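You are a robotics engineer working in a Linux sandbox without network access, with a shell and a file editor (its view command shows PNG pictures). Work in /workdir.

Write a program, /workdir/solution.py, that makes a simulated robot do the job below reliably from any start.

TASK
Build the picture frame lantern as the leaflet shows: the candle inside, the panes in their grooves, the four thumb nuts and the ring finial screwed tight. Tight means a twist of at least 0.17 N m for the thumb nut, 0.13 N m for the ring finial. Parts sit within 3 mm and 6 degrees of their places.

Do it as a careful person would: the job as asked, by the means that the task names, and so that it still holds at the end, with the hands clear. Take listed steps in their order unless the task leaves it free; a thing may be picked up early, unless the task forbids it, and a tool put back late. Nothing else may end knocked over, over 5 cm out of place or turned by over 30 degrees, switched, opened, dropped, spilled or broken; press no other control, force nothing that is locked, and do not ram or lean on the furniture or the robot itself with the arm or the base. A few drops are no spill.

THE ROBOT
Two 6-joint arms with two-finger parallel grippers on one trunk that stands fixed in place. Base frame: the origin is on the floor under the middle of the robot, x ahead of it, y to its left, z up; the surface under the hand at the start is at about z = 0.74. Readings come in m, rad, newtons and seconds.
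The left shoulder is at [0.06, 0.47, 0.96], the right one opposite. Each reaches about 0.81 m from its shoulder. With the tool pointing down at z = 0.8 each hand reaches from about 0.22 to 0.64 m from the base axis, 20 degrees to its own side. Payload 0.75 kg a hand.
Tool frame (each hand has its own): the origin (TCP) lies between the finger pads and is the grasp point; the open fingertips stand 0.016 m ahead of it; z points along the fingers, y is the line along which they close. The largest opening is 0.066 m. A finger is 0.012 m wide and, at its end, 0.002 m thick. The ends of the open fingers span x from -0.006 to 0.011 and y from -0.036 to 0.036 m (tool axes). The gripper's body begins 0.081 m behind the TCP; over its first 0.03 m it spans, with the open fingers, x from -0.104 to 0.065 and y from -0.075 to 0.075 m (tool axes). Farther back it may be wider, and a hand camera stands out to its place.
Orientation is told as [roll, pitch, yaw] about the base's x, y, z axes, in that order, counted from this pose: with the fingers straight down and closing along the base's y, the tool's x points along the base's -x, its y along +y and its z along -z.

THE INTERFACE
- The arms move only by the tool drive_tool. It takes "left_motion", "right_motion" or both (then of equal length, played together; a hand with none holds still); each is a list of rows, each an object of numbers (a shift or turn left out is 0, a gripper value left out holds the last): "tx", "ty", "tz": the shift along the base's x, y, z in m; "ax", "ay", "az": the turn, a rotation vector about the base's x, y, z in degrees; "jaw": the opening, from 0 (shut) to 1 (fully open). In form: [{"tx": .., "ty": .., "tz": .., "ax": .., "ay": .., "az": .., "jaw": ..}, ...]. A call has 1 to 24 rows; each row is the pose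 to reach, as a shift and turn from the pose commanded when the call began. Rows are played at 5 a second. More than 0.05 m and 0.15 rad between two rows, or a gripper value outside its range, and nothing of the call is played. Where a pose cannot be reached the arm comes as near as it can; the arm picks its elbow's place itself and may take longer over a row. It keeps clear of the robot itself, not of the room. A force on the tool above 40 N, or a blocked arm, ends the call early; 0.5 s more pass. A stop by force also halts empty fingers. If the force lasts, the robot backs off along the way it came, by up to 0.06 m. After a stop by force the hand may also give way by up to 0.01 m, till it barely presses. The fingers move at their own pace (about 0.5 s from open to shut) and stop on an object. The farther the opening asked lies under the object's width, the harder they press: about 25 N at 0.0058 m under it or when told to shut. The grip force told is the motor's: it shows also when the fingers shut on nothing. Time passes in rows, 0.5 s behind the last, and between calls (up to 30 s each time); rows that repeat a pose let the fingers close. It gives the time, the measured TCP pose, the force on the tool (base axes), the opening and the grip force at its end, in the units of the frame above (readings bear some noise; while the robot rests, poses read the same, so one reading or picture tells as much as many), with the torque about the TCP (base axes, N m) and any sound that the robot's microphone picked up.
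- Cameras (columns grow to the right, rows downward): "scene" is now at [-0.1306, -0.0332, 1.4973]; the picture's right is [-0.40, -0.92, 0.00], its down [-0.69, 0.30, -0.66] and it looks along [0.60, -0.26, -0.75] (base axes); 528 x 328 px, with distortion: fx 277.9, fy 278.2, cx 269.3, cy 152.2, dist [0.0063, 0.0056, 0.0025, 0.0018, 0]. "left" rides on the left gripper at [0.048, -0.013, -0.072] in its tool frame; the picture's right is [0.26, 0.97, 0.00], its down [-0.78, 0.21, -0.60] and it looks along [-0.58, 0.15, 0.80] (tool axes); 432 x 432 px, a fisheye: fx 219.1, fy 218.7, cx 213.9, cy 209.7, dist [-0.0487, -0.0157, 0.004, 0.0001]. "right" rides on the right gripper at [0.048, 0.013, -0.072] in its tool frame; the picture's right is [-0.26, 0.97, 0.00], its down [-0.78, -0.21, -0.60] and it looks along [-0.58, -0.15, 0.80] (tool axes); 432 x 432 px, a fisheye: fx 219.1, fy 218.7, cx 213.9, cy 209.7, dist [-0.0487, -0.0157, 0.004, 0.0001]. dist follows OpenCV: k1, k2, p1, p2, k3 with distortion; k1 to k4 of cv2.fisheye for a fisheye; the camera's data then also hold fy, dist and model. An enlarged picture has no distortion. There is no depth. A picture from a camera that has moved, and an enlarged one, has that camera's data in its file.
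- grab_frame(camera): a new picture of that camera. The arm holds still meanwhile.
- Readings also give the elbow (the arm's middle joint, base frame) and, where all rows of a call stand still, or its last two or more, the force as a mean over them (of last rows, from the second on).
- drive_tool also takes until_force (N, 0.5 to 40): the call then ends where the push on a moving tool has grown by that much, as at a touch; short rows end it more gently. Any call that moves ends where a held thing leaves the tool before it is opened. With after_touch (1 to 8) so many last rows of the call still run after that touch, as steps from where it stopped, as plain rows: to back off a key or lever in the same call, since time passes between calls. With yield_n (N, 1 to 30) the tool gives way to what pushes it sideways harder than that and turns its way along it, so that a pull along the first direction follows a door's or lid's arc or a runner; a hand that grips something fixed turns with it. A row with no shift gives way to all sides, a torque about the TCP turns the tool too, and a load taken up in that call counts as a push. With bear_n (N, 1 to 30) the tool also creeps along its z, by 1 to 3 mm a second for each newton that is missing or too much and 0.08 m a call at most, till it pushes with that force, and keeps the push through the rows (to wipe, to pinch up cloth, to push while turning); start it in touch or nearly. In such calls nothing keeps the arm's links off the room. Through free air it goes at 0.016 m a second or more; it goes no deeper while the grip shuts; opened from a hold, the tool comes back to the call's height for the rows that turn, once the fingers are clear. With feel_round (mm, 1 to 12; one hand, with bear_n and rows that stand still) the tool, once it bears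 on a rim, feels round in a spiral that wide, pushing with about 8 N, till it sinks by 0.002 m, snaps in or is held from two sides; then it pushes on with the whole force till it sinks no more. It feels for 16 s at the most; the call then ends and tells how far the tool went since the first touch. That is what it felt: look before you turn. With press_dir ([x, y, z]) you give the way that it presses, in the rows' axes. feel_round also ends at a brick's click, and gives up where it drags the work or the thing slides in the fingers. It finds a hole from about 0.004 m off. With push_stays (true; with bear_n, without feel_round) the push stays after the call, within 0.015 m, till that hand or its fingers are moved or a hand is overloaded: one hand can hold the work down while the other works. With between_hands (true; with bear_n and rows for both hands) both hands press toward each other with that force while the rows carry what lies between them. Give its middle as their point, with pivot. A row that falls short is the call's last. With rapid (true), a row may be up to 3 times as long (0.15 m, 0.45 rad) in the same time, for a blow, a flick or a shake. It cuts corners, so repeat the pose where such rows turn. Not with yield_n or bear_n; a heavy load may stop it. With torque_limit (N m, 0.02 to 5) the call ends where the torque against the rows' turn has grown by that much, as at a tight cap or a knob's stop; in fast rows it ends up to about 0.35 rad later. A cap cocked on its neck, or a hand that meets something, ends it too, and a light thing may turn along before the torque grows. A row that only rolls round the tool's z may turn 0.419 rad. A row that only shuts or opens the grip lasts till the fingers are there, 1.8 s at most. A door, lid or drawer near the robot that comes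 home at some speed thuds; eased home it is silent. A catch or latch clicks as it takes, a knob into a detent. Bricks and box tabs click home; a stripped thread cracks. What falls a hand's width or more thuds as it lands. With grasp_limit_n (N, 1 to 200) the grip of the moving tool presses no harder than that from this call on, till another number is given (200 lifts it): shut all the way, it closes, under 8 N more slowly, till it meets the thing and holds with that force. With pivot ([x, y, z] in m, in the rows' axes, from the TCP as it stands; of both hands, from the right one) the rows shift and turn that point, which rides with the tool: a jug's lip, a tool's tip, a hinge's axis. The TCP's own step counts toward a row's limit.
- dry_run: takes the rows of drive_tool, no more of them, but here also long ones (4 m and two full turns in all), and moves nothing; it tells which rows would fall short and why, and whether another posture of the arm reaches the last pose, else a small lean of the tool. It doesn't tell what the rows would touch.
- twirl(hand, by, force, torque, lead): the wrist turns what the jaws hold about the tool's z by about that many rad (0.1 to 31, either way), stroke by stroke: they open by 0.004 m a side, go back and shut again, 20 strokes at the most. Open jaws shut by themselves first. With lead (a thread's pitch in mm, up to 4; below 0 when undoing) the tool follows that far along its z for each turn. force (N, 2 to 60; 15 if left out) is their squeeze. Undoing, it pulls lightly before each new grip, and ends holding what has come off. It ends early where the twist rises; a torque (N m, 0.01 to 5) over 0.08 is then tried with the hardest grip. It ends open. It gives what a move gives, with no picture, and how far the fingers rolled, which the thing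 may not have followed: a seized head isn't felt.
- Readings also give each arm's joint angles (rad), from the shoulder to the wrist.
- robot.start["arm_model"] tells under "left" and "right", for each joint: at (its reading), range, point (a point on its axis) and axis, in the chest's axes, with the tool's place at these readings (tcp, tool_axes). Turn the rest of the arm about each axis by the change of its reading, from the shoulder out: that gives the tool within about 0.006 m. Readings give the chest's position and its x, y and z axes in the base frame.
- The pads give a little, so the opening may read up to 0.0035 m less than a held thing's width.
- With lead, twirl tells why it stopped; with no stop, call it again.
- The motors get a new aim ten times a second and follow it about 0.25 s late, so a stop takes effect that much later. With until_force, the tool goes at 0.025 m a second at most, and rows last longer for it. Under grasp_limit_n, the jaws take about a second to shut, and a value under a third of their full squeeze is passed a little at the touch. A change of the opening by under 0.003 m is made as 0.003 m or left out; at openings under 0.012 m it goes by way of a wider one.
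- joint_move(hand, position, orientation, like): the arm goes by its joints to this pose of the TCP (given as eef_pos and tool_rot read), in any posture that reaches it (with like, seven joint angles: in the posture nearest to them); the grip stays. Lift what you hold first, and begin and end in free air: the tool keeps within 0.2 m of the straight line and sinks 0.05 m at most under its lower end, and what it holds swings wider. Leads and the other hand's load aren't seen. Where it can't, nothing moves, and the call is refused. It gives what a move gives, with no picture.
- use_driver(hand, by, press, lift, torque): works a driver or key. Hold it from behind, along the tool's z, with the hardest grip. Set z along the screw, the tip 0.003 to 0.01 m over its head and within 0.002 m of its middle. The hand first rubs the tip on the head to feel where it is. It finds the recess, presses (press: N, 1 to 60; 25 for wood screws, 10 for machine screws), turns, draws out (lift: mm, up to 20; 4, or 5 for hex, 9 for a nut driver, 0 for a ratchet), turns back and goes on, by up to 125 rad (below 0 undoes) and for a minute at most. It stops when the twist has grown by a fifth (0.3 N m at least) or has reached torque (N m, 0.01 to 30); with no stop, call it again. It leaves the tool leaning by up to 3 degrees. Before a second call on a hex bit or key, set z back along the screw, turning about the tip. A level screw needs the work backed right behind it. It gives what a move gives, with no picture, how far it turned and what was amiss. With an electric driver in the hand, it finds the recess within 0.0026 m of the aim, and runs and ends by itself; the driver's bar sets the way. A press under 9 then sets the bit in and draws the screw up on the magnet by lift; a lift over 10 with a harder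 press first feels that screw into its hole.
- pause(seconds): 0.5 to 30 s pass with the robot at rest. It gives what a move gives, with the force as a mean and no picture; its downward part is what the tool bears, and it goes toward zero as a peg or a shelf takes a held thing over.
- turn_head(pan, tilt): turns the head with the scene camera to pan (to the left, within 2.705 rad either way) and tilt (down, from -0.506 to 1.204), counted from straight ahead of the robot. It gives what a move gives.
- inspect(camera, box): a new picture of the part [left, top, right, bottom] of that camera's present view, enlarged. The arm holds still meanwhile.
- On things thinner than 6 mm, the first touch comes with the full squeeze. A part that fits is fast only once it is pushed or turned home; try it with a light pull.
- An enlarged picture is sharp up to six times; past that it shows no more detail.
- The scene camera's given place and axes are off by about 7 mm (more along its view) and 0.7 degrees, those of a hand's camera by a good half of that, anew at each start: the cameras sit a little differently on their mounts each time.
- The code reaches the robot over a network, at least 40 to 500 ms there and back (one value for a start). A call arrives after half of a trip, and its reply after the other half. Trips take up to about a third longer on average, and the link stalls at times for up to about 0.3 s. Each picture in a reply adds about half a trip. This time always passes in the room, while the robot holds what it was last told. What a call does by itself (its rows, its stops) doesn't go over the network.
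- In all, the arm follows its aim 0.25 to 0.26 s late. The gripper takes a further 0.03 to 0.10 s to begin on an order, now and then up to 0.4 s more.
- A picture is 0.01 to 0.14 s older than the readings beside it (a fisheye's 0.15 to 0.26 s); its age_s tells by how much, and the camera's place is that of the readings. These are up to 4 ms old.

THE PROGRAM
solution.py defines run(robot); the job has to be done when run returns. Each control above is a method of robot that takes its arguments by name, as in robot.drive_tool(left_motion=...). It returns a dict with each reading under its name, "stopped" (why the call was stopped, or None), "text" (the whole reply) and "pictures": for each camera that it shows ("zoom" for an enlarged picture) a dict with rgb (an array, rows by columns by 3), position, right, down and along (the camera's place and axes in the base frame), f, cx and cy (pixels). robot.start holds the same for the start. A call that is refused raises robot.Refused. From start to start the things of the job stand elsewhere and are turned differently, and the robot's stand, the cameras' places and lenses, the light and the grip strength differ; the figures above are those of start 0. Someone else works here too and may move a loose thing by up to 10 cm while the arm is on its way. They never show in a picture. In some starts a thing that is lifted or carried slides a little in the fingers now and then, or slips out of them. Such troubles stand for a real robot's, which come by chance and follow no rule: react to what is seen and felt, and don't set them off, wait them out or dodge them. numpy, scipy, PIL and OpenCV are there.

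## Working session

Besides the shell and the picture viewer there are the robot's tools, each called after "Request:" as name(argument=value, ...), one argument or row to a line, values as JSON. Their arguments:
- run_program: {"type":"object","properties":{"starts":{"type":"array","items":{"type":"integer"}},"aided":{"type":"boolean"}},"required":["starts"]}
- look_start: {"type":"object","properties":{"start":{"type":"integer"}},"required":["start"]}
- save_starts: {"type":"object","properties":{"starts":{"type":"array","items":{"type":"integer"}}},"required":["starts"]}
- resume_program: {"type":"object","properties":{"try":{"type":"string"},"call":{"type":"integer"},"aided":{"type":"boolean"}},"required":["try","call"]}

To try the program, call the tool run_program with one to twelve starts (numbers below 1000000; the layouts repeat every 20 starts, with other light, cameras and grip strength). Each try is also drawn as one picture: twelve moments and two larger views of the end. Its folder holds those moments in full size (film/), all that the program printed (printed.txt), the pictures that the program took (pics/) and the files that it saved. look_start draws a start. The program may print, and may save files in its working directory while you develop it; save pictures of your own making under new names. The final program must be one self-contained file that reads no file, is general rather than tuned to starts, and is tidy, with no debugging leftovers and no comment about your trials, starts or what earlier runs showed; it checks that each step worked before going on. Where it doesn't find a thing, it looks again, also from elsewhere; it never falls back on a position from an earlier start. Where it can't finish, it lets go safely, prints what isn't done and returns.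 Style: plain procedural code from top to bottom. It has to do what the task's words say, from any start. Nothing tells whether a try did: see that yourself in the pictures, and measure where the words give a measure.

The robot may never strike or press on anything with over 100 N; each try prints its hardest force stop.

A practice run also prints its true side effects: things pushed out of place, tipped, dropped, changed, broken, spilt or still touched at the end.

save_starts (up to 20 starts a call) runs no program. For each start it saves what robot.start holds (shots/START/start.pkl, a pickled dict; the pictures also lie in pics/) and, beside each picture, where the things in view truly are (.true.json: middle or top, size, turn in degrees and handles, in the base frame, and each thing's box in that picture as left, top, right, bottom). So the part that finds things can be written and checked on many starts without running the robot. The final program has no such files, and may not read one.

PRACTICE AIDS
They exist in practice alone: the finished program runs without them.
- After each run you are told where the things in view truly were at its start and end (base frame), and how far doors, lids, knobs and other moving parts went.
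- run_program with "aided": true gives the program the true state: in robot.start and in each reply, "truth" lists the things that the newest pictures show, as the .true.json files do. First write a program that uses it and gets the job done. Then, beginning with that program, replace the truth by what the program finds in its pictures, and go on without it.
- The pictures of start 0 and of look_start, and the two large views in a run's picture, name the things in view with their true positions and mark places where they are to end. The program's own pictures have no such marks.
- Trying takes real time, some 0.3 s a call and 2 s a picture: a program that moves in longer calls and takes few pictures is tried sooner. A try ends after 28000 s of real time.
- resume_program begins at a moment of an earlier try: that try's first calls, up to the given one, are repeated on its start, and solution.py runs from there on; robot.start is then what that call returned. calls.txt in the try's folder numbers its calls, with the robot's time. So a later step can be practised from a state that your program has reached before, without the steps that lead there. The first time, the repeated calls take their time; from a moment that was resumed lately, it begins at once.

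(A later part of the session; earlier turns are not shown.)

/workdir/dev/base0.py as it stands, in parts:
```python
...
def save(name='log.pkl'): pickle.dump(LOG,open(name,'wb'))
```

Request:
run_program(
  starts=[101,102,103,104,105,106,107,108,109,110],
)

```text
start 101: the program ran to its end; ended at 1602 s after 1092 calls; force stops 0; side effects: none; picture: runs/053_start101/film.png
truly, at the start (base frame, m): candle cup middle [0.353, 0.108, 0.759], turned -90.0 degrees; beaded ring middle [0.383, 0.008, 0.761], turned -90.0 degrees; unlit candle middle [0.353, 0.188, 0.776], turned -90.0 degrees; grooved post middle [0.368, -0.297, 0.804], turned -90.0 degrees; framed pane middle [0.488, -0.316, 0.8], turned 0.0 degrees; grooved post middle [0.368, -0.357, 0.804], turned -90.0 degrees; framed pane middle [0.488, -0.371, 0.8], turned 0.0 degrees; grooved post middle [0.368, -0.417, 0.804], turned -90.0 degrees; framed pane middle [0.488, -0.426, 0.8], turned 0.0 degrees; grooved post middle [0.368, -0.477, 0.804], turned -90.0 degrees; framed pane middle [0.488, -0.481, 0.8], turned 0.0 degrees; lantern crown plate middle [0.478, 0.158, 0.762], turned -90.0 degrees; lantern roof middle [0.498, 0.008, 0.781], turned -90.0 degrees; round hood middle [0.288, 0.008, 0.752], turned -90.0 degrees; thumb nut middle [0.283, -0.297, 0.754], turned -90.0 degrees; thumb nut middle [0.283, -0.357, 0.754], turned -90.0 degrees
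truly, at the end (base frame, m): candle cup middle [0.427, -0.16, 0.771], turned -95.0 degrees; beaded ring middle [0.428, -0.161, 0.769], turned -106.0 degrees; unlit candle middle [0.427, -0.16, 0.792], turned -94.0 degrees; grooved post middle [0.482, -0.114, 0.816], turned -94.0 degrees; framed pane middle [0.478, -0.164, 0.818], turned 85.0 degrees; grooved post middle [0.474, -0.214, 0.816], turned -94.0 degrees; framed pane middle [0.432, -0.11, 0.818], turned -5.0 degrees; grooved post middle [0.382, -0.106, 0.816], turned -94.0 degrees; framed pane middle [0.424, -0.21, 0.818], turned -5.0 degrees; grooved post middle [0.374, -0.206, 0.816], turned -94.0 degrees; framed pane middle [0.378, -0.157, 0.818], turned 86.0 degrees; lantern crown plate middle [0.427, -0.16, 0.878], turned 175.0 degrees; lantern roof middle [0.427, -0.16, 0.91], turned -96.0 degrees; round hood middle [0.428, -0.159, 0.93], turned -97.0 degrees; thumb nut middle [0.481, -0.114, 0.89], turned 90.0 degrees; thumb nut middle [0.474, -0.214, 0.89], turned 81.0 degrees
Trying again: the crown plate is not where it was
The lantern is built.

start 102: the program ran to its end; ended at 1779 s after 1180 calls; force stops 0; side effects: none; picture: runs/053_start102/film.png
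truly, at the start (base frame, m): candle cup middle [0.353, 0.108, 0.759], turned -90.0 degrees; beaded ring middle [0.383, 0.008, 0.761], turned -90.0 degrees; unlit candle middle [0.353, 0.188, 0.776], turned -90.0 degrees; grooved post middle [0.368, -0.297, 0.804], turned -90.0 degrees; framed pane middle [0.488, -0.316, 0.8], turned 0.0 degrees; grooved post middle [0.368, -0.357, 0.804], turned -90.0 degrees; framed pane middle [0.488, -0.371, 0.8], turned 0.0 degrees; grooved post middle [0.368, -0.417, 0.804], turned -90.0 degrees; framed pane middle [0.488, -0.426, 0.8], turned 0.0 degrees; grooved post middle [0.368, -0.477, 0.804], turned -90.0 degrees; framed pane middle [0.488, -0.481, 0.8], turned 0.0 degrees; lantern crown plate middle [0.478, 0.158, 0.762], turned -90.0 degrees; lantern roof middle [0.498, 0.008, 0.781], turned -90.0 degrees; round hood middle [0.288, 0.008, 0.752], turned -90.0 degrees; thumb nut middle [0.283, -0.297, 0.754], turned -90.0 degrees; thumb nut middle [0.283, -0.357, 0.754], turned -90.0 degrees
truly, at the end (base frame, m): candle cup middle [0.434, -0.164, 0.771], turned -91.0 degrees; beaded ring middle [0.433, -0.164, 0.769], turned -124.0 degrees; unlit candle middle [0.434, -0.164, 0.792], turned -91.0 degrees; grooved post middle [0.485, -0.115, 0.816], turned -89.0 degrees; framed pane middle [0.485, -0.164, 0.818], turned 90.0 degrees; grooved post middle [0.484, -0.215, 0.816], turned -90.0 degrees; framed pane middle [0.435, -0.114, 0.818], turned 0.0 degrees; grooved post middle [0.385, -0.114, 0.816], turned -90.0 degrees; framed pane middle [0.434, -0.215, 0.818], turned -1.0 degrees; grooved post middle [0.384, -0.214, 0.816], turned -91.0 degrees; framed pane middle [0.385, -0.164, 0.818], turned 90.0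 degrees; lantern crown plate middle [0.461, 0.187, 0.762], turned -77.0 degrees; lantern roof middle [0.498, 0.008, 0.781], turned -90.0 degrees; round hood middle [0.329, 0.091, 0.752], turned -92.0 degrees; thumb nut middle [0.283, -0.297, 0.754], turned -90.0 degrees; thumb nut middle [0.283, -0.357, 0.754], turned -90.0 degrees
Trying again: the crown plate is not in the hand
Trying again: the crown plate cannot be reached
Trying again: the crown plate cannot be reached
Trying again: the crown plate cannot be reached
Trying again: the crown plate cannot be reached
Trying again: the crown plate cannot be reached
Trying again: the crown plate cannot be reached
Stopped, as the crown plate could not be put in its place. Not done: crown plate, thumb nut, thumb nut, thumb nut, thumb nut, roof, hood, ring finial

start 103: the program ran to its end; ended at 2027 s after 1058 calls; force stops 0; side effects: none; picture: runs/053_start103/film.png
truly, at the start (base frame, m): candle cup middle [0.353, 0.108, 0.759], turned -90.0 degrees; beaded ring middle [0.383, 0.008, 0.761], turned -90.0 degrees; unlit candle middle [0.353, 0.188, 0.776], turned -90.0 degrees; grooved post middle [0.368, -0.297, 0.804], turned -90.0 degrees; framed pane middle [0.488, -0.316, 0.8], turned 0.0 degrees; grooved post middle [0.368, -0.357, 0.804], turned -90.0 degrees; framed pane middle [0.488, -0.371, 0.8], turned 0.0 degrees; grooved post middle [0.368, -0.417, 0.804], turned -90.0 degrees; framed pane middle [0.488, -0.426, 0.8], turned 0.0 degrees; grooved post middle [0.368, -0.477, 0.804], turned -90.0 degrees; framed pane middle [0.488, -0.481, 0.8], turned 0.0 degrees; lantern crown plate middle [0.478, 0.158, 0.762], turned -90.0 degrees; lantern roof middle [0.498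, 0.008, 0.781], turned -90.0 degrees; round hood middle [0.288, 0.008, 0.752], turned -90.0 degrees; thumb nut middle [0.283, -0.297, 0.754], turned -90.0 degrees; thumb nut middle [0.283, -0.357, 0.754], turned -90.0 degrees
truly, at the end (base frame, m): candle cup middle [0.429, -0.166, 0.771], turned -105.0 degrees; beaded ring middle [0.43, -0.166, 0.769], turned -123.0 degrees; unlit candle middle [0.429, -0.166, 0.792], turned -90.0 degrees; grooved post middle [0.481, -0.116, 0.816], turned -90.0 degrees; framed pane middle [0.48, -0.167, 0.818], turned 90.0 degrees; grooved post middle [0.48, -0.217, 0.816], turned -90.0 degrees; framed pane middle [0.43, -0.117, 0.818], turned 0.0 degrees; grooved post middle [0.38, -0.116, 0.816], turned -89.0 degrees; framed pane middle [0.429, -0.216, 0.818], turned -1.0 degrees; grooved post middle [0.379, -0.216, 0.816], turned -90.0 degrees; framed pane middle [0.38, -0.166, 0.818], turned -91.0 degrees; lantern crown plate middle [0.429, -0.166, 0.878], turned -90.0 degrees; lantern roof middle [0.429, -0.166, 0.91], turned -92.0 degrees; round hood middle [0.429, -0.166, 0.93], turned -90.0 degrees; thumb nut middle [0.48, -0.117, 0.89], turned 96.0 degrees; thumb nut middle [0.479, -0.217, 0.89], turned 89.0 degrees
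The lantern is built.

start 104: the program ran to its end; ended at 1943 s after 1144 calls; force stops 0; side effects: none; picture: runs/053_start104/film.png
truly, at the start (base frame, m): candle cup middle [0.353, 0.108, 0.759], turned -90.0 degrees; beaded ring middle [0.383, 0.008, 0.761], turned -90.0 degrees; unlit candle middle [0.353, 0.188, 0.776], turned -90.0 degrees; grooved post middle [0.368, -0.297, 0.804], turned -90.0 degrees; framed pane middle [0.488, -0.316, 0.8], turned 0.0 degrees; grooved post middle [0.368, -0.357, 0.804], turned -90.0 degrees; framed pane middle [0.488, -0.371, 0.8], turned 0.0 degrees; grooved post middle [0.368, -0.417, 0.804], turned -90.0 degrees; framed pane middle [0.488, -0.426, 0.8], turned 0.0 degrees; grooved post middle [0.368, -0.477, 0.804], turned -90.0 degrees; framed pane middle [0.488, -0.481, 0.8], turned 0.0 degrees; lantern crown plate middle [0.478, 0.158, 0.762], turned -90.0 degrees; lantern roof middle [0.498, 0.008, 0.781], turned -90.0 degrees; round hood middle [0.288, 0.008, 0.752], turned -90.0 degrees; thumb nut middle [0.283, -0.297, 0.754], turned -90.0 degrees; thumb nut middle [0.283, -0.357, 0.754], turned -90.0 degrees
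truly, at the end (base frame, m): candle cup middle [0.437, -0.17, 0.771], turned -96.0 degrees; beaded ring middle [0.436, -0.17, 0.769], turned -107.0 degrees; unlit candle middle [0.437, -0.17, 0.792], turned -96.0 degrees; grooved post middle [0.491, -0.126, 0.816], turned -96.0 degrees; framed pane middle [0.486, -0.176, 0.818], turned 84.0 degrees; grooved post middle [0.481, -0.226, 0.816], turned -97.0 degrees; framed pane middle [0.442, -0.12, 0.818], turned -6.0 degrees; grooved post middle [0.392, -0.115, 0.816], turned -96.0 degrees; framed pane middle [0.431, -0.22, 0.818], turned -6.0 degrees; grooved post middle [0.381, -0.215, 0.816], turned -96.0 degrees; framed pane middle [0.386, -0.166, 0.818], turned -96.0 degrees; lantern crown plate middle [0.437, -0.17, 0.878], turned 174.0 degrees; lantern roof middle [0.437, -0.17, 0.91], turned -97.0 degrees; round hood middle [0.437, -0.17, 0.93], turned -97.0 degrees; thumb nut middle [0.492, -0.126, 0.89], turned 96.0 degrees; thumb nut middle [0.481, -0.225, 0.89], turned 88.0 degrees
Trying again: the crown plate is not where it was
The lantern is built.

start 105: the program ran to its end; ended at 1957 s after 1033 calls; force stops 0; side effects: none; picture: runs/053_start105/film.png
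truly, at the start (base frame, m): candle cup middle [0.353, 0.108, 0.759], turned -90.0 degrees; beaded ring middle [0.383, 0.008, 0.761], turned -90.0 degrees; unlit candle middle [0.353, 0.188, 0.776], turned -90.0 degrees; grooved post middle [0.368, -0.297, 0.804], turned -90.0 degrees; framed pane middle [0.488, -0.316, 0.8], turned 0.0 degrees; grooved post middle [0.368, -0.357, 0.804], turned -90.0 degrees; framed pane middle [0.488, -0.371, 0.8], turned 0.0 degrees; grooved post middle [0.368, -0.417, 0.804], turned -90.0 degrees; framed pane middle [0.488, -0.426, 0.8], turned 0.0 degrees; grooved post middle [0.368, -0.477, 0.804], turned -90.0 degrees; framed pane middle [0.488, -0.481, 0.8], turned 0.0 degrees; lantern crown plate middle [0.478, 0.158, 0.762], turned -90.0 degrees; lantern roof middle [0.498, 0.008, 0.781], turned -90.0 degrees; round hood middle [0.288, 0.008, 0.752], turned -90.0 degrees; thumb nut middle [0.283, -0.297, 0.754], turned -90.0 degrees; thumb nut middle [0.283, -0.357, 0.754], turned -90.0 degrees
truly, at the end (base frame, m): candle cup middle [0.431, -0.165, 0.771], turned -93.0 degrees; beaded ring middle [0.431, -0.165, 0.769], turned -104.0 degrees; unlit candle middle [0.431, -0.166, 0.792], turned -86.0 degrees; grooved post middle [0.483, -0.118, 0.816], turned -93.0 degrees; framed pane middle [0.481, -0.168, 0.818], turned 87.0 degrees; grooved post middle [0.478, -0.218, 0.816], turned -92.0 degrees; framed pane middle [0.433, -0.116, 0.818], turned -3.0 degrees; grooved post middle [0.383, -0.113, 0.816], turned -92.0 degrees; framed pane middle [0.428, -0.216, 0.818], turned -3.0 degrees; grooved post middle [0.378, -0.213, 0.816], turned -92.0 degrees; framed pane middle [0.381, -0.163, 0.818], turned -93.0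 degrees; lantern crown plate middle [0.43, -0.165, 0.878], turned -93.0 degrees; lantern roof middle [0.43, -0.165, 0.91], turned -94.0 degrees; round hood middle [0.43, -0.165, 0.93], turned -105.0 degrees; thumb nut middle [0.483, -0.118, 0.89], turned 95.0 degrees; thumb nut middle [0.478, -0.218, 0.89], turned 85.0 degrees
The lantern is built.

start 106: the program ran to its end; ended at 1989 s after 1044 calls; force stops 0; side effects: none; picture: runs/053_start106/film.png
truly, at the start (base frame, m): candle cup middle [0.353, 0.108, 0.759], turned -90.0 degrees; beaded ring middle [0.383, 0.008, 0.761], turned -90.0 degrees; unlit candle middle [0.353, 0.188, 0.776], turned -90.0 degrees; grooved post middle [0.368, -0.297, 0.804], turned -90.0 degrees; framed pane middle [0.488, -0.316, 0.8], turned 0.0 degrees; grooved post middle [0.368, -0.357, 0.804], turned -90.0 degrees; framed pane middle [0.488, -0.371, 0.8], turned 0.0 degrees; grooved post middle [0.368, -0.417, 0.804], turned -90.0 degrees; framed pane middle [0.488, -0.426, 0.8], turned 0.0 degrees; grooved post middle [0.368, -0.477, 0.804], turned -90.0 degrees; framed pane middle [0.488, -0.481, 0.8], turned 0.0 degrees; lantern crown plate middle [0.478, 0.158, 0.762], turned -90.0 degrees; lantern roof middle [0.498, 0.008, 0.781], turned -90.0 degrees; round hood middle [0.288, 0.008, 0.752], turned -90.0 degrees; thumb nut middle [0.283, -0.297, 0.754], turned -90.0 degrees; thumb nut middle [0.283, -0.357, 0.754], turned -90.0 degrees
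truly, at the end (base frame, m): candle cup middle [0.431, -0.166, 0.771], turned -93.0 degrees; beaded ring middle [0.431, -0.166, 0.769], turned -127.0 degrees; unlit candle middle [0.43, -0.167, 0.792], turned -93.0 degrees; grooved post middle [0.484, -0.119, 0.816], turned -93.0 degrees; framed pane middle [0.481, -0.169, 0.818], turned -93.0 degrees; grooved post middle [0.478, -0.219, 0.816], turned -93.0 degrees; framed pane middle [0.434, -0.117, 0.818], turned -3.0 degrees; grooved post middle [0.384, -0.113, 0.816], turned -94.0 degrees; framed pane middle [0.428, -0.216, 0.818], turned -3.0 degrees; grooved post middle [0.378, -0.213, 0.816], turned -93.0 degrees; framed pane middle [0.381, -0.163, 0.818], turned -93.0 degrees; lantern crown plate middle [0.431, -0.166, 0.878], turned -93.0 degrees; lantern roof middle [0.431, -0.166, 0.91], turned -94.0 degrees; round hood middle [0.431, -0.165, 0.93], turned -94.0 degrees; thumb nut middle [0.483, -0.119, 0.89], turned 94.0 degrees; thumb nut middle [0.478, -0.219, 0.89], turned 88.0 degrees
The lantern is built.

start 107: the program ran to its end; ended at 1928 s after 1124 calls; force stops 0; side effects: none; picture: runs/053_start107/film.png
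truly, at the start (base frame, m): candle cup middle [0.353, 0.108, 0.759], turned -90.0 degrees; beaded ring middle [0.383, 0.008, 0.761], turned -90.0 degrees; unlit candle middle [0.353, 0.188, 0.776], turned -90.0 degrees; grooved post middle [0.368, -0.297, 0.804], turned -90.0 degrees; framed pane middle [0.488, -0.316, 0.8], turned 0.0 degrees; grooved post middle [0.368, -0.357, 0.804], turned -90.0 degrees; framed pane middle [0.488, -0.371, 0.8], turned 0.0 degrees; grooved post middle [0.368, -0.417, 0.804], turned -90.0 degrees; framed pane middle [0.488, -0.426, 0.8], turned 0.0 degrees; grooved post middle [0.368, -0.477, 0.804], turned -90.0 degrees; framed pane middle [0.488, -0.481, 0.8], turned 0.0 degrees; lantern crown plate middle [0.478, 0.158, 0.762], turned -90.0 degrees; lantern roof middle [0.498, 0.008, 0.781], turned -90.0 degrees; round hood middle [0.288, 0.008, 0.752], turned -90.0 degrees; thumb nut middle [0.283, -0.297, 0.754], turned -90.0 degrees; thumb nut middle [0.283, -0.357, 0.754], turned -90.0 degrees
truly, at the end (base frame, m): candle cup middle [0.426, -0.172, 0.771], turned -93.0 degrees; beaded ring middle [0.425, -0.172, 0.769], turned -149.0 degrees; unlit candle middle [0.426, -0.172, 0.792], turned -92.0 degrees; grooved post middle [0.478, -0.124, 0.816], turned -92.0 degrees; framed pane middle [0.476, -0.174, 0.818], turned 88.0 degrees; grooved post middle [0.474, -0.225, 0.816], turned -92.0 degrees; framed pane middle [0.428, -0.122, 0.818], turned -2.0 degrees; grooved post middle [0.378, -0.121, 0.816], turned -91.0 degrees; framed pane middle [0.424, -0.222, 0.818], turned -2.0 degrees; grooved post middle [0.374, -0.22, 0.816], turned -91.0 degrees; framed pane middle [0.376, -0.17, 0.818], turned 87.0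 degrees; lantern crown plate middle [0.426, -0.172, 0.878], turned -92.0 degrees; lantern roof middle [0.426, -0.172, 0.91], turned -93.0 degrees; round hood middle [0.426, -0.172, 0.93], turned -99.0 degrees; thumb nut middle [0.478, -0.125, 0.89], turned 98.0 degrees; thumb nut middle [0.474, -0.225, 0.89], turned 88.0 degrees
The lantern is built.

start 108: the program ran to its end; ended at 1322 s after 930 calls; force stops 0; side effects: ln nut3 is still touched; picture: runs/053_start108/film.png
truly, at the start (base frame, m): candle cup middle [0.353, 0.108, 0.759], turned -90.0 degrees; beaded ring middle [0.383, 0.008, 0.761], turned -90.0 degrees; unlit candle middle [0.353, 0.188, 0.776], turned -90.0 degrees; grooved post middle [0.368, -0.297, 0.804], turned -90.0 degrees; framed pane middle [0.488, -0.316, 0.8], turned 0.0 degrees; grooved post middle [0.368, -0.357, 0.804], turned -90.0 degrees; framed pane middle [0.488, -0.371, 0.8], turned 0.0 degrees; grooved post middle [0.368, -0.417, 0.804], turned -90.0 degrees; framed pane middle [0.488, -0.426, 0.8], turned 0.0 degrees; grooved post middle [0.368, -0.477, 0.804], turned -90.0 degrees; framed pane middle [0.488, -0.481, 0.8], turned 0.0 degrees; lantern crown plate middle [0.478, 0.158, 0.762], turned -90.0 degrees; lantern roof middle [0.498, 0.008, 0.781], turned -90.0 degrees; round hood middle [0.288, 0.008, 0.752], turned -90.0 degrees; thumb nut middle [0.283, -0.297, 0.754], turned -90.0 degrees; thumb nut middle [0.283, -0.357, 0.754], turned -90.0 degrees
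truly, at the end (base frame, m): candle cup middle [0.429, -0.179, 0.771], turned -92.0 degrees; beaded ring middle [0.429, -0.179, 0.769], turned -148.0 degrees; unlit candle middle [0.428, -0.18, 0.792], turned -92.0 degrees; grooved post middle [0.481, -0.131, 0.816], turned -92.0 degrees; framed pane middle [0.479, -0.181, 0.818], turned 88.0 degrees; grooved post middle [0.477, -0.23, 0.816], turned -90.0 degrees; framed pane middle [0.431, -0.129, 0.818], turned -2.0 degrees; grooved post middle [0.381, -0.127, 0.816], turned -91.0 degrees; framed pane middle [0.427, -0.229, 0.818], turned -2.0 degrees; framed pane middle [0.379, -0.178, 0.818], turned 88.0 degrees; lantern crown plate middle [0.429, -0.179, 0.878], turned -92.0 degrees; lantern roof middle [0.496, 0.004, 0.781], turned -90.0 degrees; round hood middle [0.286, 0.005, 0.752], turned -90.0 degrees; thumb nut middle [0.481, -0.13, 0.89], turned 92.0 degrees; thumb nut middle [0.478, -0.23, 0.89], turned 83.0 degrees; thumb nut middle [0.381, -0.127, 0.89], turned 98.0 degrees
Trying again: the thumb nut is not where it was
Trying again: the thumb nut sits askew in the hand
Trying again: the thumb nut sits askew in the hand
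Trying again: the thumb nut sits askew in the hand
Trying again: the thumb nut sits askew in the hand
Trying again: the thumb nut sits askew in the hand
Trying again: the thumb nut sits askew in the hand
Stopped, as the thumb nut could not be put in its place. Not done: thumb nut, roof, hood, ring finial
The right hand is not clear: the thumb nut sits askew in the hand

start 109: the program ran to its end; ended at 2190 s after 1170 calls; force stops 0; side effects: none; picture: runs/053_start109/film.png
truly, at the start (base frame, m): candle cup middle [0.353, 0.108, 0.759], turned -90.0 degrees; beaded ring middle [0.383, 0.008, 0.761], turned -90.0 degrees; unlit candle middle [0.353, 0.188, 0.776], turned -90.0 degrees; grooved post middle [0.368, -0.297, 0.804], turned -90.0 degrees; framed pane middle [0.488, -0.316, 0.8], turned 0.0 degrees; grooved post middle [0.368, -0.357, 0.804], turned -90.0 degrees; framed pane middle [0.488, -0.371, 0.8], turned 0.0 degrees; grooved post middle [0.368, -0.417, 0.804], turned -90.0 degrees; framed pane middle [0.488, -0.426, 0.8], turned 0.0 degrees; grooved post middle [0.368, -0.477, 0.804], turned -90.0 degrees; framed pane middle [0.488, -0.481, 0.8], turned 0.0 degrees; lantern crown plate middle [0.478, 0.158, 0.762], turned -90.0 degrees; lantern roof middle [0.498, 0.008, 0.781], turned -90.0 degrees; round hood middle [0.288, 0.008, 0.752], turned -90.0 degrees; thumb nut middle [0.283, -0.297, 0.754], turned -90.0 degrees; thumb nut middle [0.283, -0.357, 0.754], turned -90.0 degrees
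truly, at the end (base frame, m): candle cup middle [0.431, -0.164, 0.771], turned -75.0 degrees; beaded ring middle [0.432, -0.164, 0.769], turned -125.0 degrees; unlit candle middle [0.431, -0.164, 0.792], turned -91.0 degrees; grooved post middle [0.483, -0.116, 0.816], turned -92.0 degrees; framed pane middle [0.481, -0.166, 0.818], turned -92.0 degrees; grooved post middle [0.48, -0.216, 0.816], turned -91.0 degrees; framed pane middle [0.433, -0.115, 0.818], turned -1.0 degrees; grooved post middle [0.382, -0.114, 0.816], turned -92.0 degrees; framed pane middle [0.43, -0.214, 0.818], turned -2.0 degrees; grooved post middle [0.38, -0.213, 0.816], turned -91.0 degrees; framed pane middle [0.381, -0.163, 0.818], turned -91.0 degrees; lantern crown plate middle [0.432, -0.164, 0.878], turned -91.0 degrees; lantern roof middle [0.432, -0.164, 0.91], turned -93.0 degrees; round hood middle [0.431, -0.164, 0.93], turned -92.0 degrees; thumb nut middle [0.482, -0.116, 0.89], turned 95.0 degrees; thumb nut middle [0.48, -0.216, 0.89], turned 87.0 degrees
Trying again: the candle cup is not where it was
Trying again: the roof is not in the hand
The lantern is built.

start 110: the program ran to its end; ended at 1800 s after 1036 calls; force stops 0; side effects: none; picture: runs/053_start110/film.png
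truly, at the start (base frame, m): candle cup middle [0.353, 0.108, 0.759], turned -90.0 degrees; beaded ring middle [0.383, 0.008, 0.761], turned -90.0 degrees; unlit candle middle [0.353, 0.188, 0.776], turned -90.0 degrees; grooved post middle [0.368, -0.297, 0.804], turned -90.0 degrees; framed pane middle [0.488, -0.316, 0.8], turned 0.0 degrees; grooved post middle [0.368, -0.357, 0.804], turned -90.0 degrees; framed pane middle [0.488, -0.371, 0.8], turned 0.0 degrees; grooved post middle [0.368, -0.417, 0.804], turned -90.0 degrees; framed pane middle [0.488, -0.426, 0.8], turned 0.0 degrees; grooved post middle [0.368, -0.477, 0.804], turned -90.0 degrees; framed pane middle [0.488, -0.481, 0.8], turned 0.0 degrees; lantern crown plate middle [0.478, 0.158, 0.762], turned -90.0 degrees; lantern roof middle [0.498, 0.008, 0.781], turned -90.0 degrees; round hood middle [0.288, 0.008, 0.752], turned -90.0 degrees; thumb nut middle [0.283, -0.297, 0.754], turned -90.0 degrees; thumb nut middle [0.283, -0.357, 0.754], turned -90.0 degrees
truly, at the end (base frame, m): candle cup middle [0.434, -0.164, 0.771], turned -95.0 degrees; beaded ring middle [0.434, -0.164, 0.769], turned -104.0 degrees; unlit candle middle [0.433, -0.164, 0.792], turned -93.0 degrees; grooved post middle [0.487, -0.117, 0.816], turned -93.0 degrees; framed pane middle [0.484, -0.167, 0.818], turned 87.0 degrees; grooved post middle [0.482, -0.217, 0.816], turned -93.0 degrees; framed pane middle [0.437, -0.114, 0.818], turned -3.0 degrees; grooved post middle [0.387, -0.112, 0.816], turned -93.0 degrees; framed pane middle [0.431, -0.215, 0.818], turned -3.0 degrees; grooved post middle [0.381, -0.212, 0.816], turned -92.0 degrees; framed pane middle [0.384, -0.161, 0.818], turned 87.0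 degrees; lantern crown plate middle [0.434, -0.164, 0.878], turned -92.0 degrees; lantern roof middle [0.434, -0.164, 0.91], turned -94.0 degrees; round hood middle [0.434, -0.164, 0.93], turned -94.0 degrees; thumb nut middle [0.486, -0.117, 0.89], turned 94.0 degrees; thumb nut middle [0.481, -0.217, 0.89], turned 85.0 degrees
The lantern is built.
```

```bash
cd /workdir; ls runs/053_start102 runs/053_start108; wc -l runs/053_start102/calls.txt runs/053_start108/calls.txt; grep -n "joint_move" runs/053_start102/calls.txt | tr '\n' ' '; echo; grep -n "joint_move" runs/053_start108/calls.txt | tr '\n' ' '
```

```text
runs/053_start102:
calls.txt
film
film.png
pics
printed.txt
solution.py

runs/053_start108:
calls.txt
film
film.png
pics
printed.txt
solution.py
 1180 runs/053_start102/calls.txt
  930 runs/053_start108/calls.txt
 2110 total
1:1 1.5 s joint_move 4:4 10.1 s joint_move 511:511 910.7 s joint_move 515:515 916.1 s joint_move 643:643 1110.6 s joint_move 647:647 1116.0 s joint_move 749:749 1242.4 s joint_move 753:753 1247.9 s joint_move 855:855 1374.4 s joint_move 859:859 1379.8 s joint_move 961:961 1505.7 s joint_move 965:965 1511.2 s joint_move 1067:1067 1638.3 s joint_move 1071:1071 1643.8 s joint_move 1173:1173 1768.9 s joint_move 1177:1177 1774.5 s joint_move 
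1:1 0.8 s joint_move 4:4 8.3 s joint_move 612:612 905.5 s joint_move 684:684 1028.3 s joint_move 757:757 1152.8 s joint_move 764:764 1168.0 s joint_move 768:768 1172.2 s joint_move 821:821 1250.1 s joint_move 825:825 1254.4 s joint_move 839:839 1262.8 s joint_move 843:843 1267.1 s joint_move 859:859 1284.2 s joint_move 863:863 1288.5 s joint_move 877:877 1294.1 s joint_move 881:881 1298.5 s joint_move 895:895 1303.8 s joint_move 899:899 1308.3 s joint_move 913:913 1313.7 s joint_move 917:917 1318.0 s joint_move 
```

View /workdir/runs/053_start102/film.png

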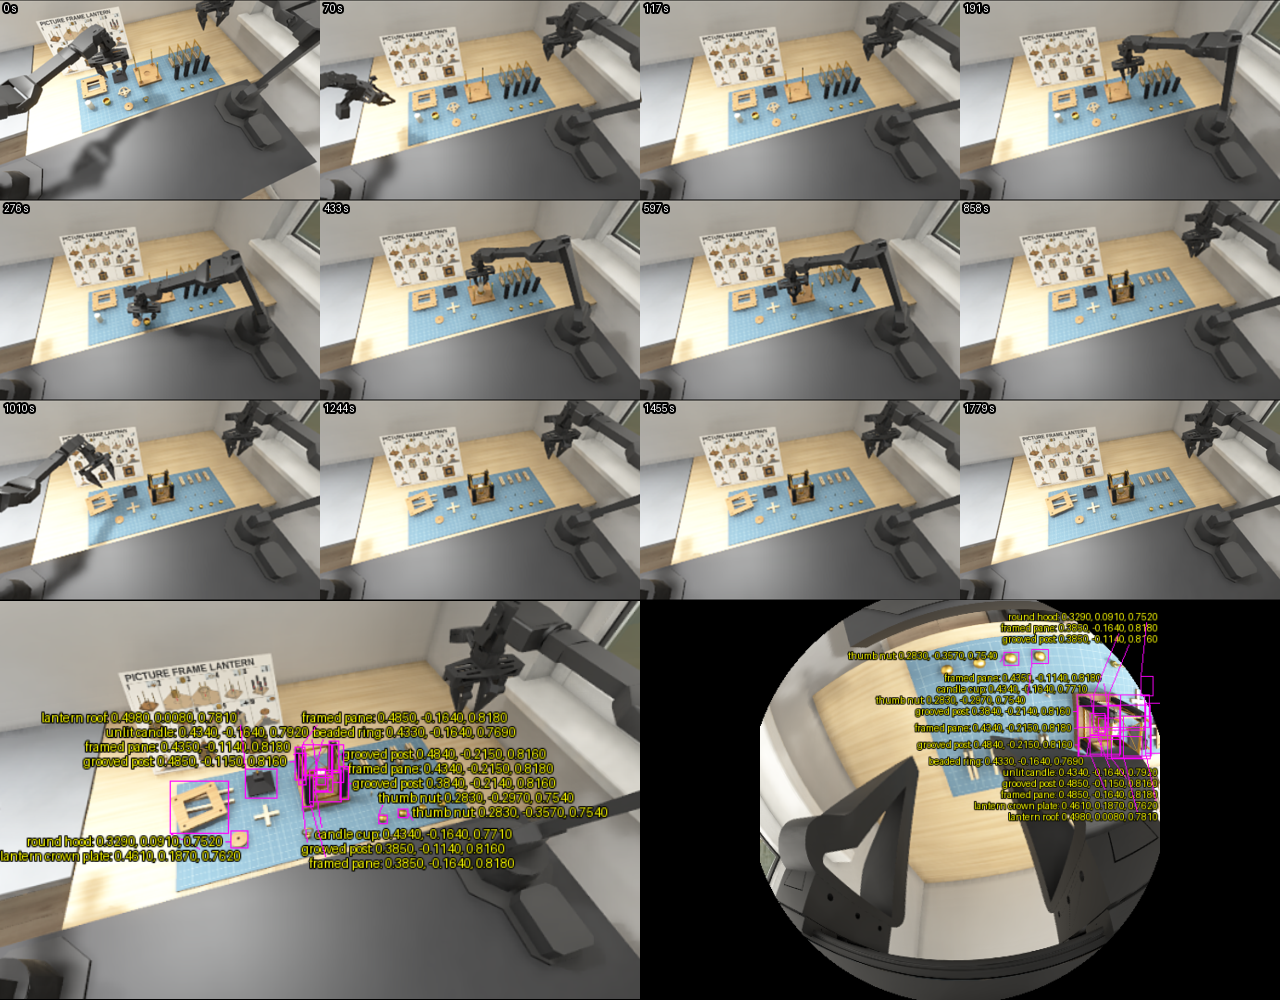

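View /workdir/runs/053_start108/film.png

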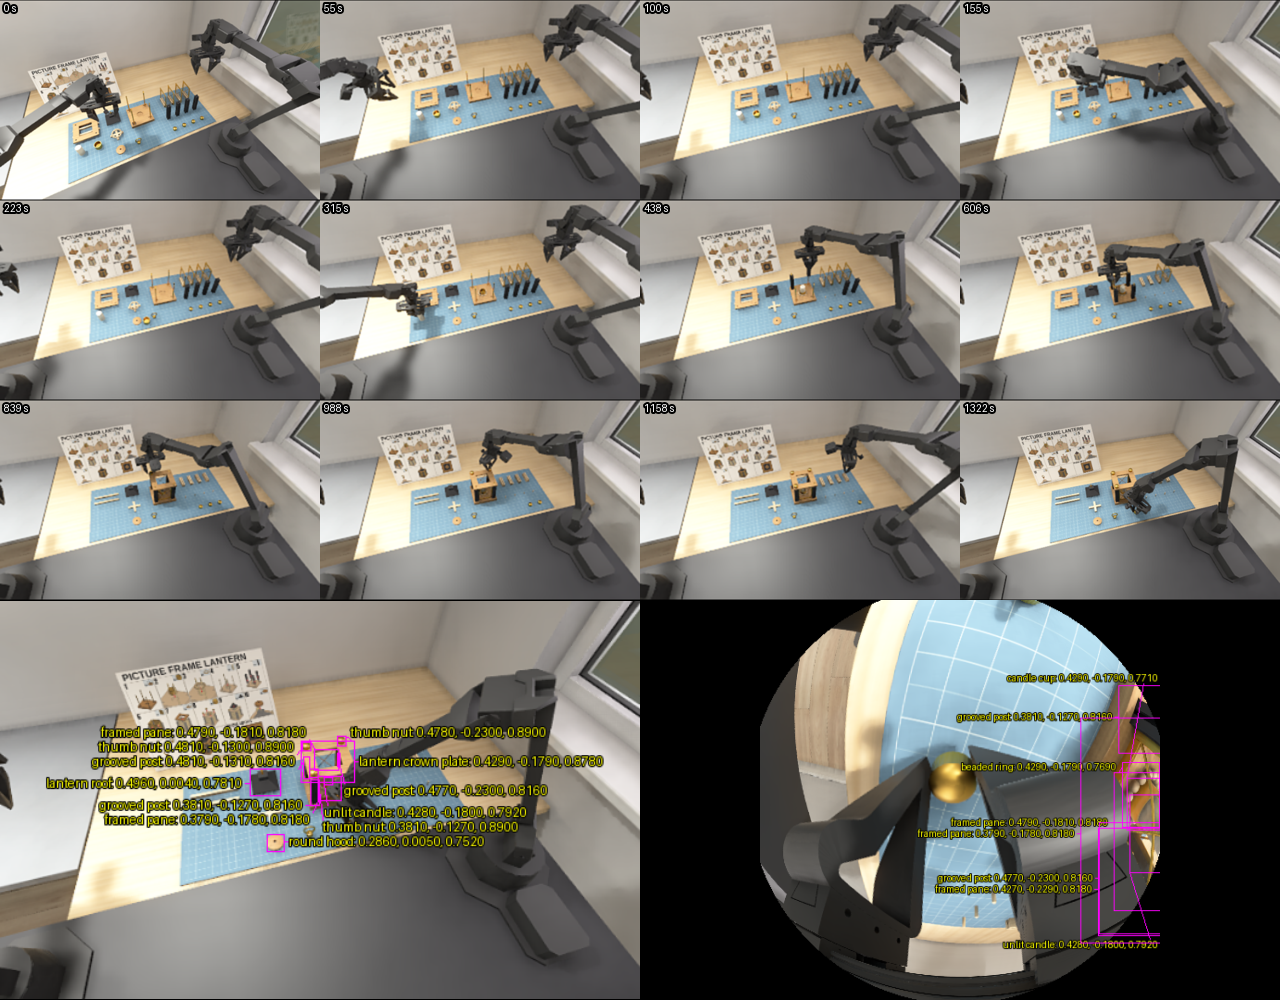

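```bash
cd /workdir; sed -n '757,860p' runs/053_start108/calls.txt | awk '{printf "%s:%s ", $1, substr($4,1,5)}'; echo; ls runs/053_start108/pics | grep png | sed -n '$p'; ls runs/053_start108/pics | grep png | wc -l;  ls runs/053_start108/pics | grep png | tail -120 | tr '\n' ' '; awk '$4=="inspect"||$4=="grab_frame"{n++} $1>=800 && $1<=860 && $4=="inspect"{printf "%s>%d ", $1, n}' runs/053_start108/calls.txt
```

```text
757:joint 758:drive 759:drive 760:drive 761:inspe 762:inspe 763:inspe 764:joint 765:drive 766:drive 767:drive 768:joint 769:drive 770:drive 771:drive 772:drive 773:inspe 774:inspe 775:inspe 776:inspe 777:inspe 778:inspe 779:inspe 780:inspe 781:inspe 782:drive 783:inspe 784:drive 785:inspe 786:drive 787:inspe 788:drive 789:inspe 790:drive 791:drive 792:inspe 793:inspe 794:drive 795:inspe 796:inspe 797:drive 798:inspe 799:inspe 800:drive 801:inspe 802:inspe 803:drive 804:inspe 805:drive 806:inspe 807:inspe 808:inspe 809:drive 810:drive 811:drive 812:drive 813:inspe 814:inspe 815:drive 816:drive 817:drive 818:inspe 819:inspe 820:inspe 821:joint 822:drive 823:drive 824:drive 825:joint 826:inspe 827:inspe 828:inspe 829:inspe 830:inspe 831:inspe 832:inspe 833:inspe 834:inspe 835:drive 836:inspe 837:inspe 838:inspe 839:joint 840:drive 841:drive 842:drive 843:joint 844:inspe 845:inspe 846:inspe 847:inspe 848:inspe 849:inspe 850:inspe 851:inspe 852:inspe 853:drive 854:drive 855:drive 856:inspe 857:inspe 858:inspe 859:joint 860:drive 
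984_zoom.png
434
746_zoom.png 750_zoom.png 751_zoom.png 752_zoom.png 753_zoom.png 754_zoom.png 763_zoom.png 768_zoom.png 774_zoom.png 779_zoom.png 784_zoom.png 789_zoom.png 804_zoom.png 806_zoom.png 807_zoom.png 813_zoom.png 814_zoom.png 815_zoom.png 825_zoom.png 826_zoom.png 827_zoom.png 828_zoom.png 829_zoom.png 830_zoom.png 831_zoom.png 832_zoom.png 833_zoom.png 835_zoom.png 837_zoom.png 839_zoom.png 841_zoom.png 844_zoom.png 845_zoom.png 847_zoom.png 848_zoom.png 850_zoom.png 851_zoom.png 854_zoom.png 855_zoom.png 857_zoom.png 859_zoom.png 860_zoom.png 861_zoom.png 866_zoom.png 867_zoom.png 871_zoom.png 872_zoom.png 873_zoom.png 879_zoom.png 880_zoom.png 881_zoom.png 882_zoom.png 883_zoom.png 884_zoom.png 885_zoom.png 886_zoom.png 887_zoom.png 889_zoom.png 890_zoom.png 891_zoom.png 897_zoom.png 898_zoom.png 899_zoom.png 900_zoom.png 901_zoom.png 902_zoom.png 903_zoom.png 904_zoom.png 905_zoom.png 909_zoom.png 910_zoom.png 911_zoom.png 918_zoom.png 919_zoom.png 920_zoom.png 921_zoom.png 922_zoom.png 923_zoom.png 924_zoom.png 925_zoom.png 926_zoom.png 928_zoom.png 929_zoom.png 930_zoom.png 936_zoom.png 937_zoom.png 938_zoom.png 939_zoom.png 940_zoom.png 941_zoom.png 942_zoom.png 943_zoom.png 944_zoom.png 946_zoom.png 947_zoom.png 948_zoom.png 954_zoom.png 955_zoom.png 956_zoom.png 957_zoom.png 958_zoom.png 959_zoom.png 960_zoom.png 961_zoom.png 962_zoom.png 964_zoom.png 965_zoom.png 966_zoom.png 972_zoom.png 973_zoom.png 974_zoom.png 975_zoom.png 976_zoom.png 977_zoom.png 978_zoom.png 979_zoom.png 980_zoom.png 982_zoom.png 983_zoom.png 984_zoom.png 801>349 802>350 804>351 806>352 807>353 808>354 813>355 814>356 818>357 819>358 820>359 826>360 827>361 828>362 829>363 830>364 831>365 832>366 833>367 834>368 836>369 837>370 838>371 844>372 845>373 846>374 847>375 848>376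 849>377 850>378 851>379 852>380 856>381 857>382 858>383 
```

```bash
cd /workdir; cat > dev/mont.py <<'EOF'
import sys,glob
from PIL import Image,ImageDraw
d=sys.argv[1]; ns=sys.argv[2:]
c=4; W=Image.new('RGB',(c*330,((len(ns)+c-1)//c)*330),'white')
for i,n in enumerate(ns):
    im=Image.open(glob.glob(f'/workdir/runs/{d}/pics/{int(n):03d}_*png')[0]).convert('RGB'); k=326/max(im.size); im=im.resize((int(im.size[0]*k),int(im.size[1]*k)))
    W.paste(im,(i%c*330,i//c*330)); ImageDraw.Draw(W).text((i%c*330+4,i//c*330+4),n,fill='red')
W.save('/tmp/mont.png')
EOF
python3 dev/mont.py 053_start108 855 860 861 866 867 872 873 890 891 910 983 984
```

```text
(no output)
```

View /tmp/mont.png

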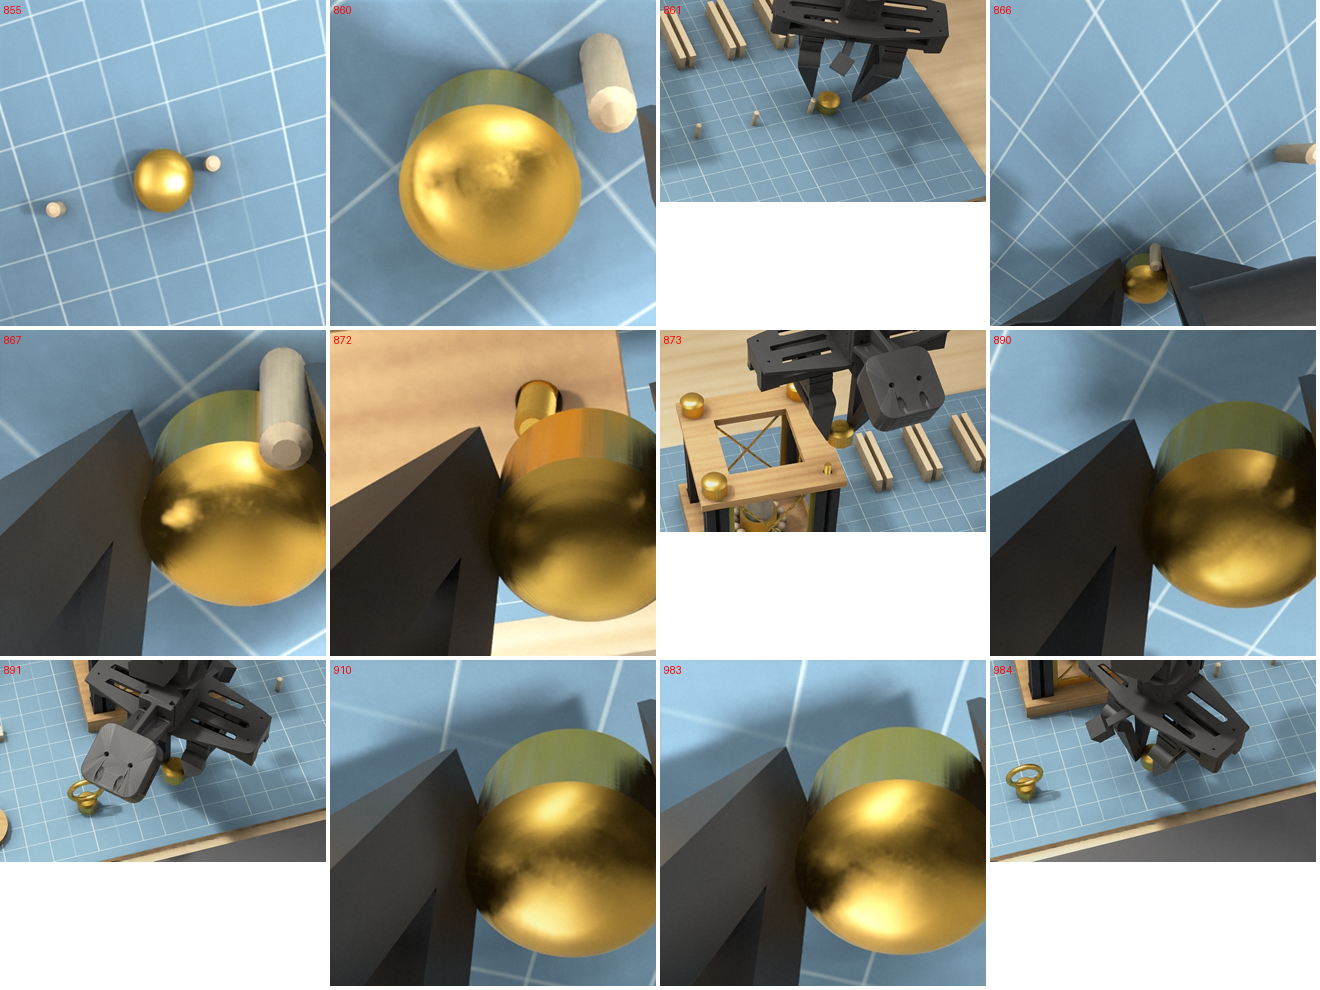

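```bash
cd /workdir; sed -n '470,645p' runs/053_start102/calls.txt | awk '{printf "%s:%s@%d ", $1, substr($4,1,1),$2}'; echo; ls runs/053_start102/pics | grep png | awk -F_ '$1>480 && $1<700' | tr '\n' ' ' | sed 's/_zoom.png//g'
```

```text
470:i@861 471:i@861 472:i@862 473:i@863 474:i@863 475:i@864 476:i@864 477:d@866 478:d@868 479:i@869 480:i@869 481:i@870 482:i@870 483:i@871 484:i@871 485:i@872 486:i@873 487:i@873 488:d@875 489:d@877 490:i@877 491:i@878 492:i@879 493:i@879 494:i@880 495:i@880 496:i@881 497:i@882 498:i@882 499:d@889 500:d@893 501:i@894 502:i@894 503:i@895 504:d@897 505:d@899 506:d@902 507:d@904 508:d@905 509:d@908 510:d@909 511:j@910 512:d@911 513:d@913 514:d@915 515:j@916 516:d@917 517:d@918 518:d@922 519:d@927 520:d@930 521:i@931 522:i@931 523:i@932 524:i@933 525:i@933 526:i@934 527:i@934 528:i@935 529:i@936 530:d@941 531:i@941 532:d@945 533:i@945 534:d@948 535:i@949 536:d@954 537:i@954 538:d@959 539:d@970 540:i@971 541:i@971 542:d@975 543:i@976 544:i@976 545:d@981 546:i@981 547:i@982 548:d@988 549:i@988 550:i@989 551:d@993 552:i@994 553:d@1000 554:i@1000 555:d@1004 556:i@1004 557:d@1009 558:i@1010 559:d@1013 560:i@1013 561:d@1019 562:d@1021 563:d@1032 564:i@1032 565:i@1033 566:d@1037 567:i@1037 568:i@1038 569:d@1043 570:i@1043 571:i@1044 572:d@1047 573:i@1047 574:i@1048 575:d@1054 576:i@1054 577:d@1057 578:d@1058 579:i@1059 580:i@1059 581:i@1060 582:i@1060 583:i@1061 584:i@1062 585:i@1062 586:i@1063 587:i@1063 588:d@1065 589:d@1067 590:i@1067 591:i@1068 592:i@1069 593:i@1069 594:i@1070 595:i@1071 596:i@1071 597:i@1072 598:i@1072 599:d@1074 600:d@1076 601:i@1077 602:i@1077 603:i@1078 604:i@1078 605:i@1079 606:i@1080 607:i@1080 608:i@1081 609:i@1081 610:d@1084 611:d@1085 612:i@1086 613:i@1086 614:i@1087 615:i@1088 616:i@1088 617:i@1089 618:i@1089 619:i@1090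 620:i@1091 621:d@1093 622:d@1095 623:i@1095 624:i@1095 625:i@1096 626:i@1097 627:i@1097 628:i@1098 629:i@1099 630:i@1099 631:i@1100 632:d@1102 633:d@1104 634:i@1104 635:i@1105 636:i@1105 637:i@1106 638:i@1106 639:i@1107 640:i@1108 641:i@1108 642:i@1109 643:j@1110 644:d@1111 645:d@1113 
481 484 485 489 490 491 492 493 503 504 505 508 509 515 516 517 518 519 520 521 522 523 526 527 528 529 530 531 532 533 534 537 538 539 540 541 542 543 544 545 548 549 550 569 570 571 572 573 574 575 576 577 579 581 583 586 589 590 592 593 595 596 598 599 601 603 605 608 610 614 615 617 618 620 621 623 624 626 629 630 631 632 633 634 635 636 638 641 642 643 644 645 646 647 648 649 652 653 654 655 656 657 658 659 660 663 664 665 666 667 668 669 670 671 674 675 676 677 678 679 680 681 682 685 686 687 688 689 690 691 692 693 
```

```bash
cd /workdir; python3 dev/mont.py 053_start102 537 540 548 549 550 569 572 614 615 618 621 624
```

```text
(no output)
```

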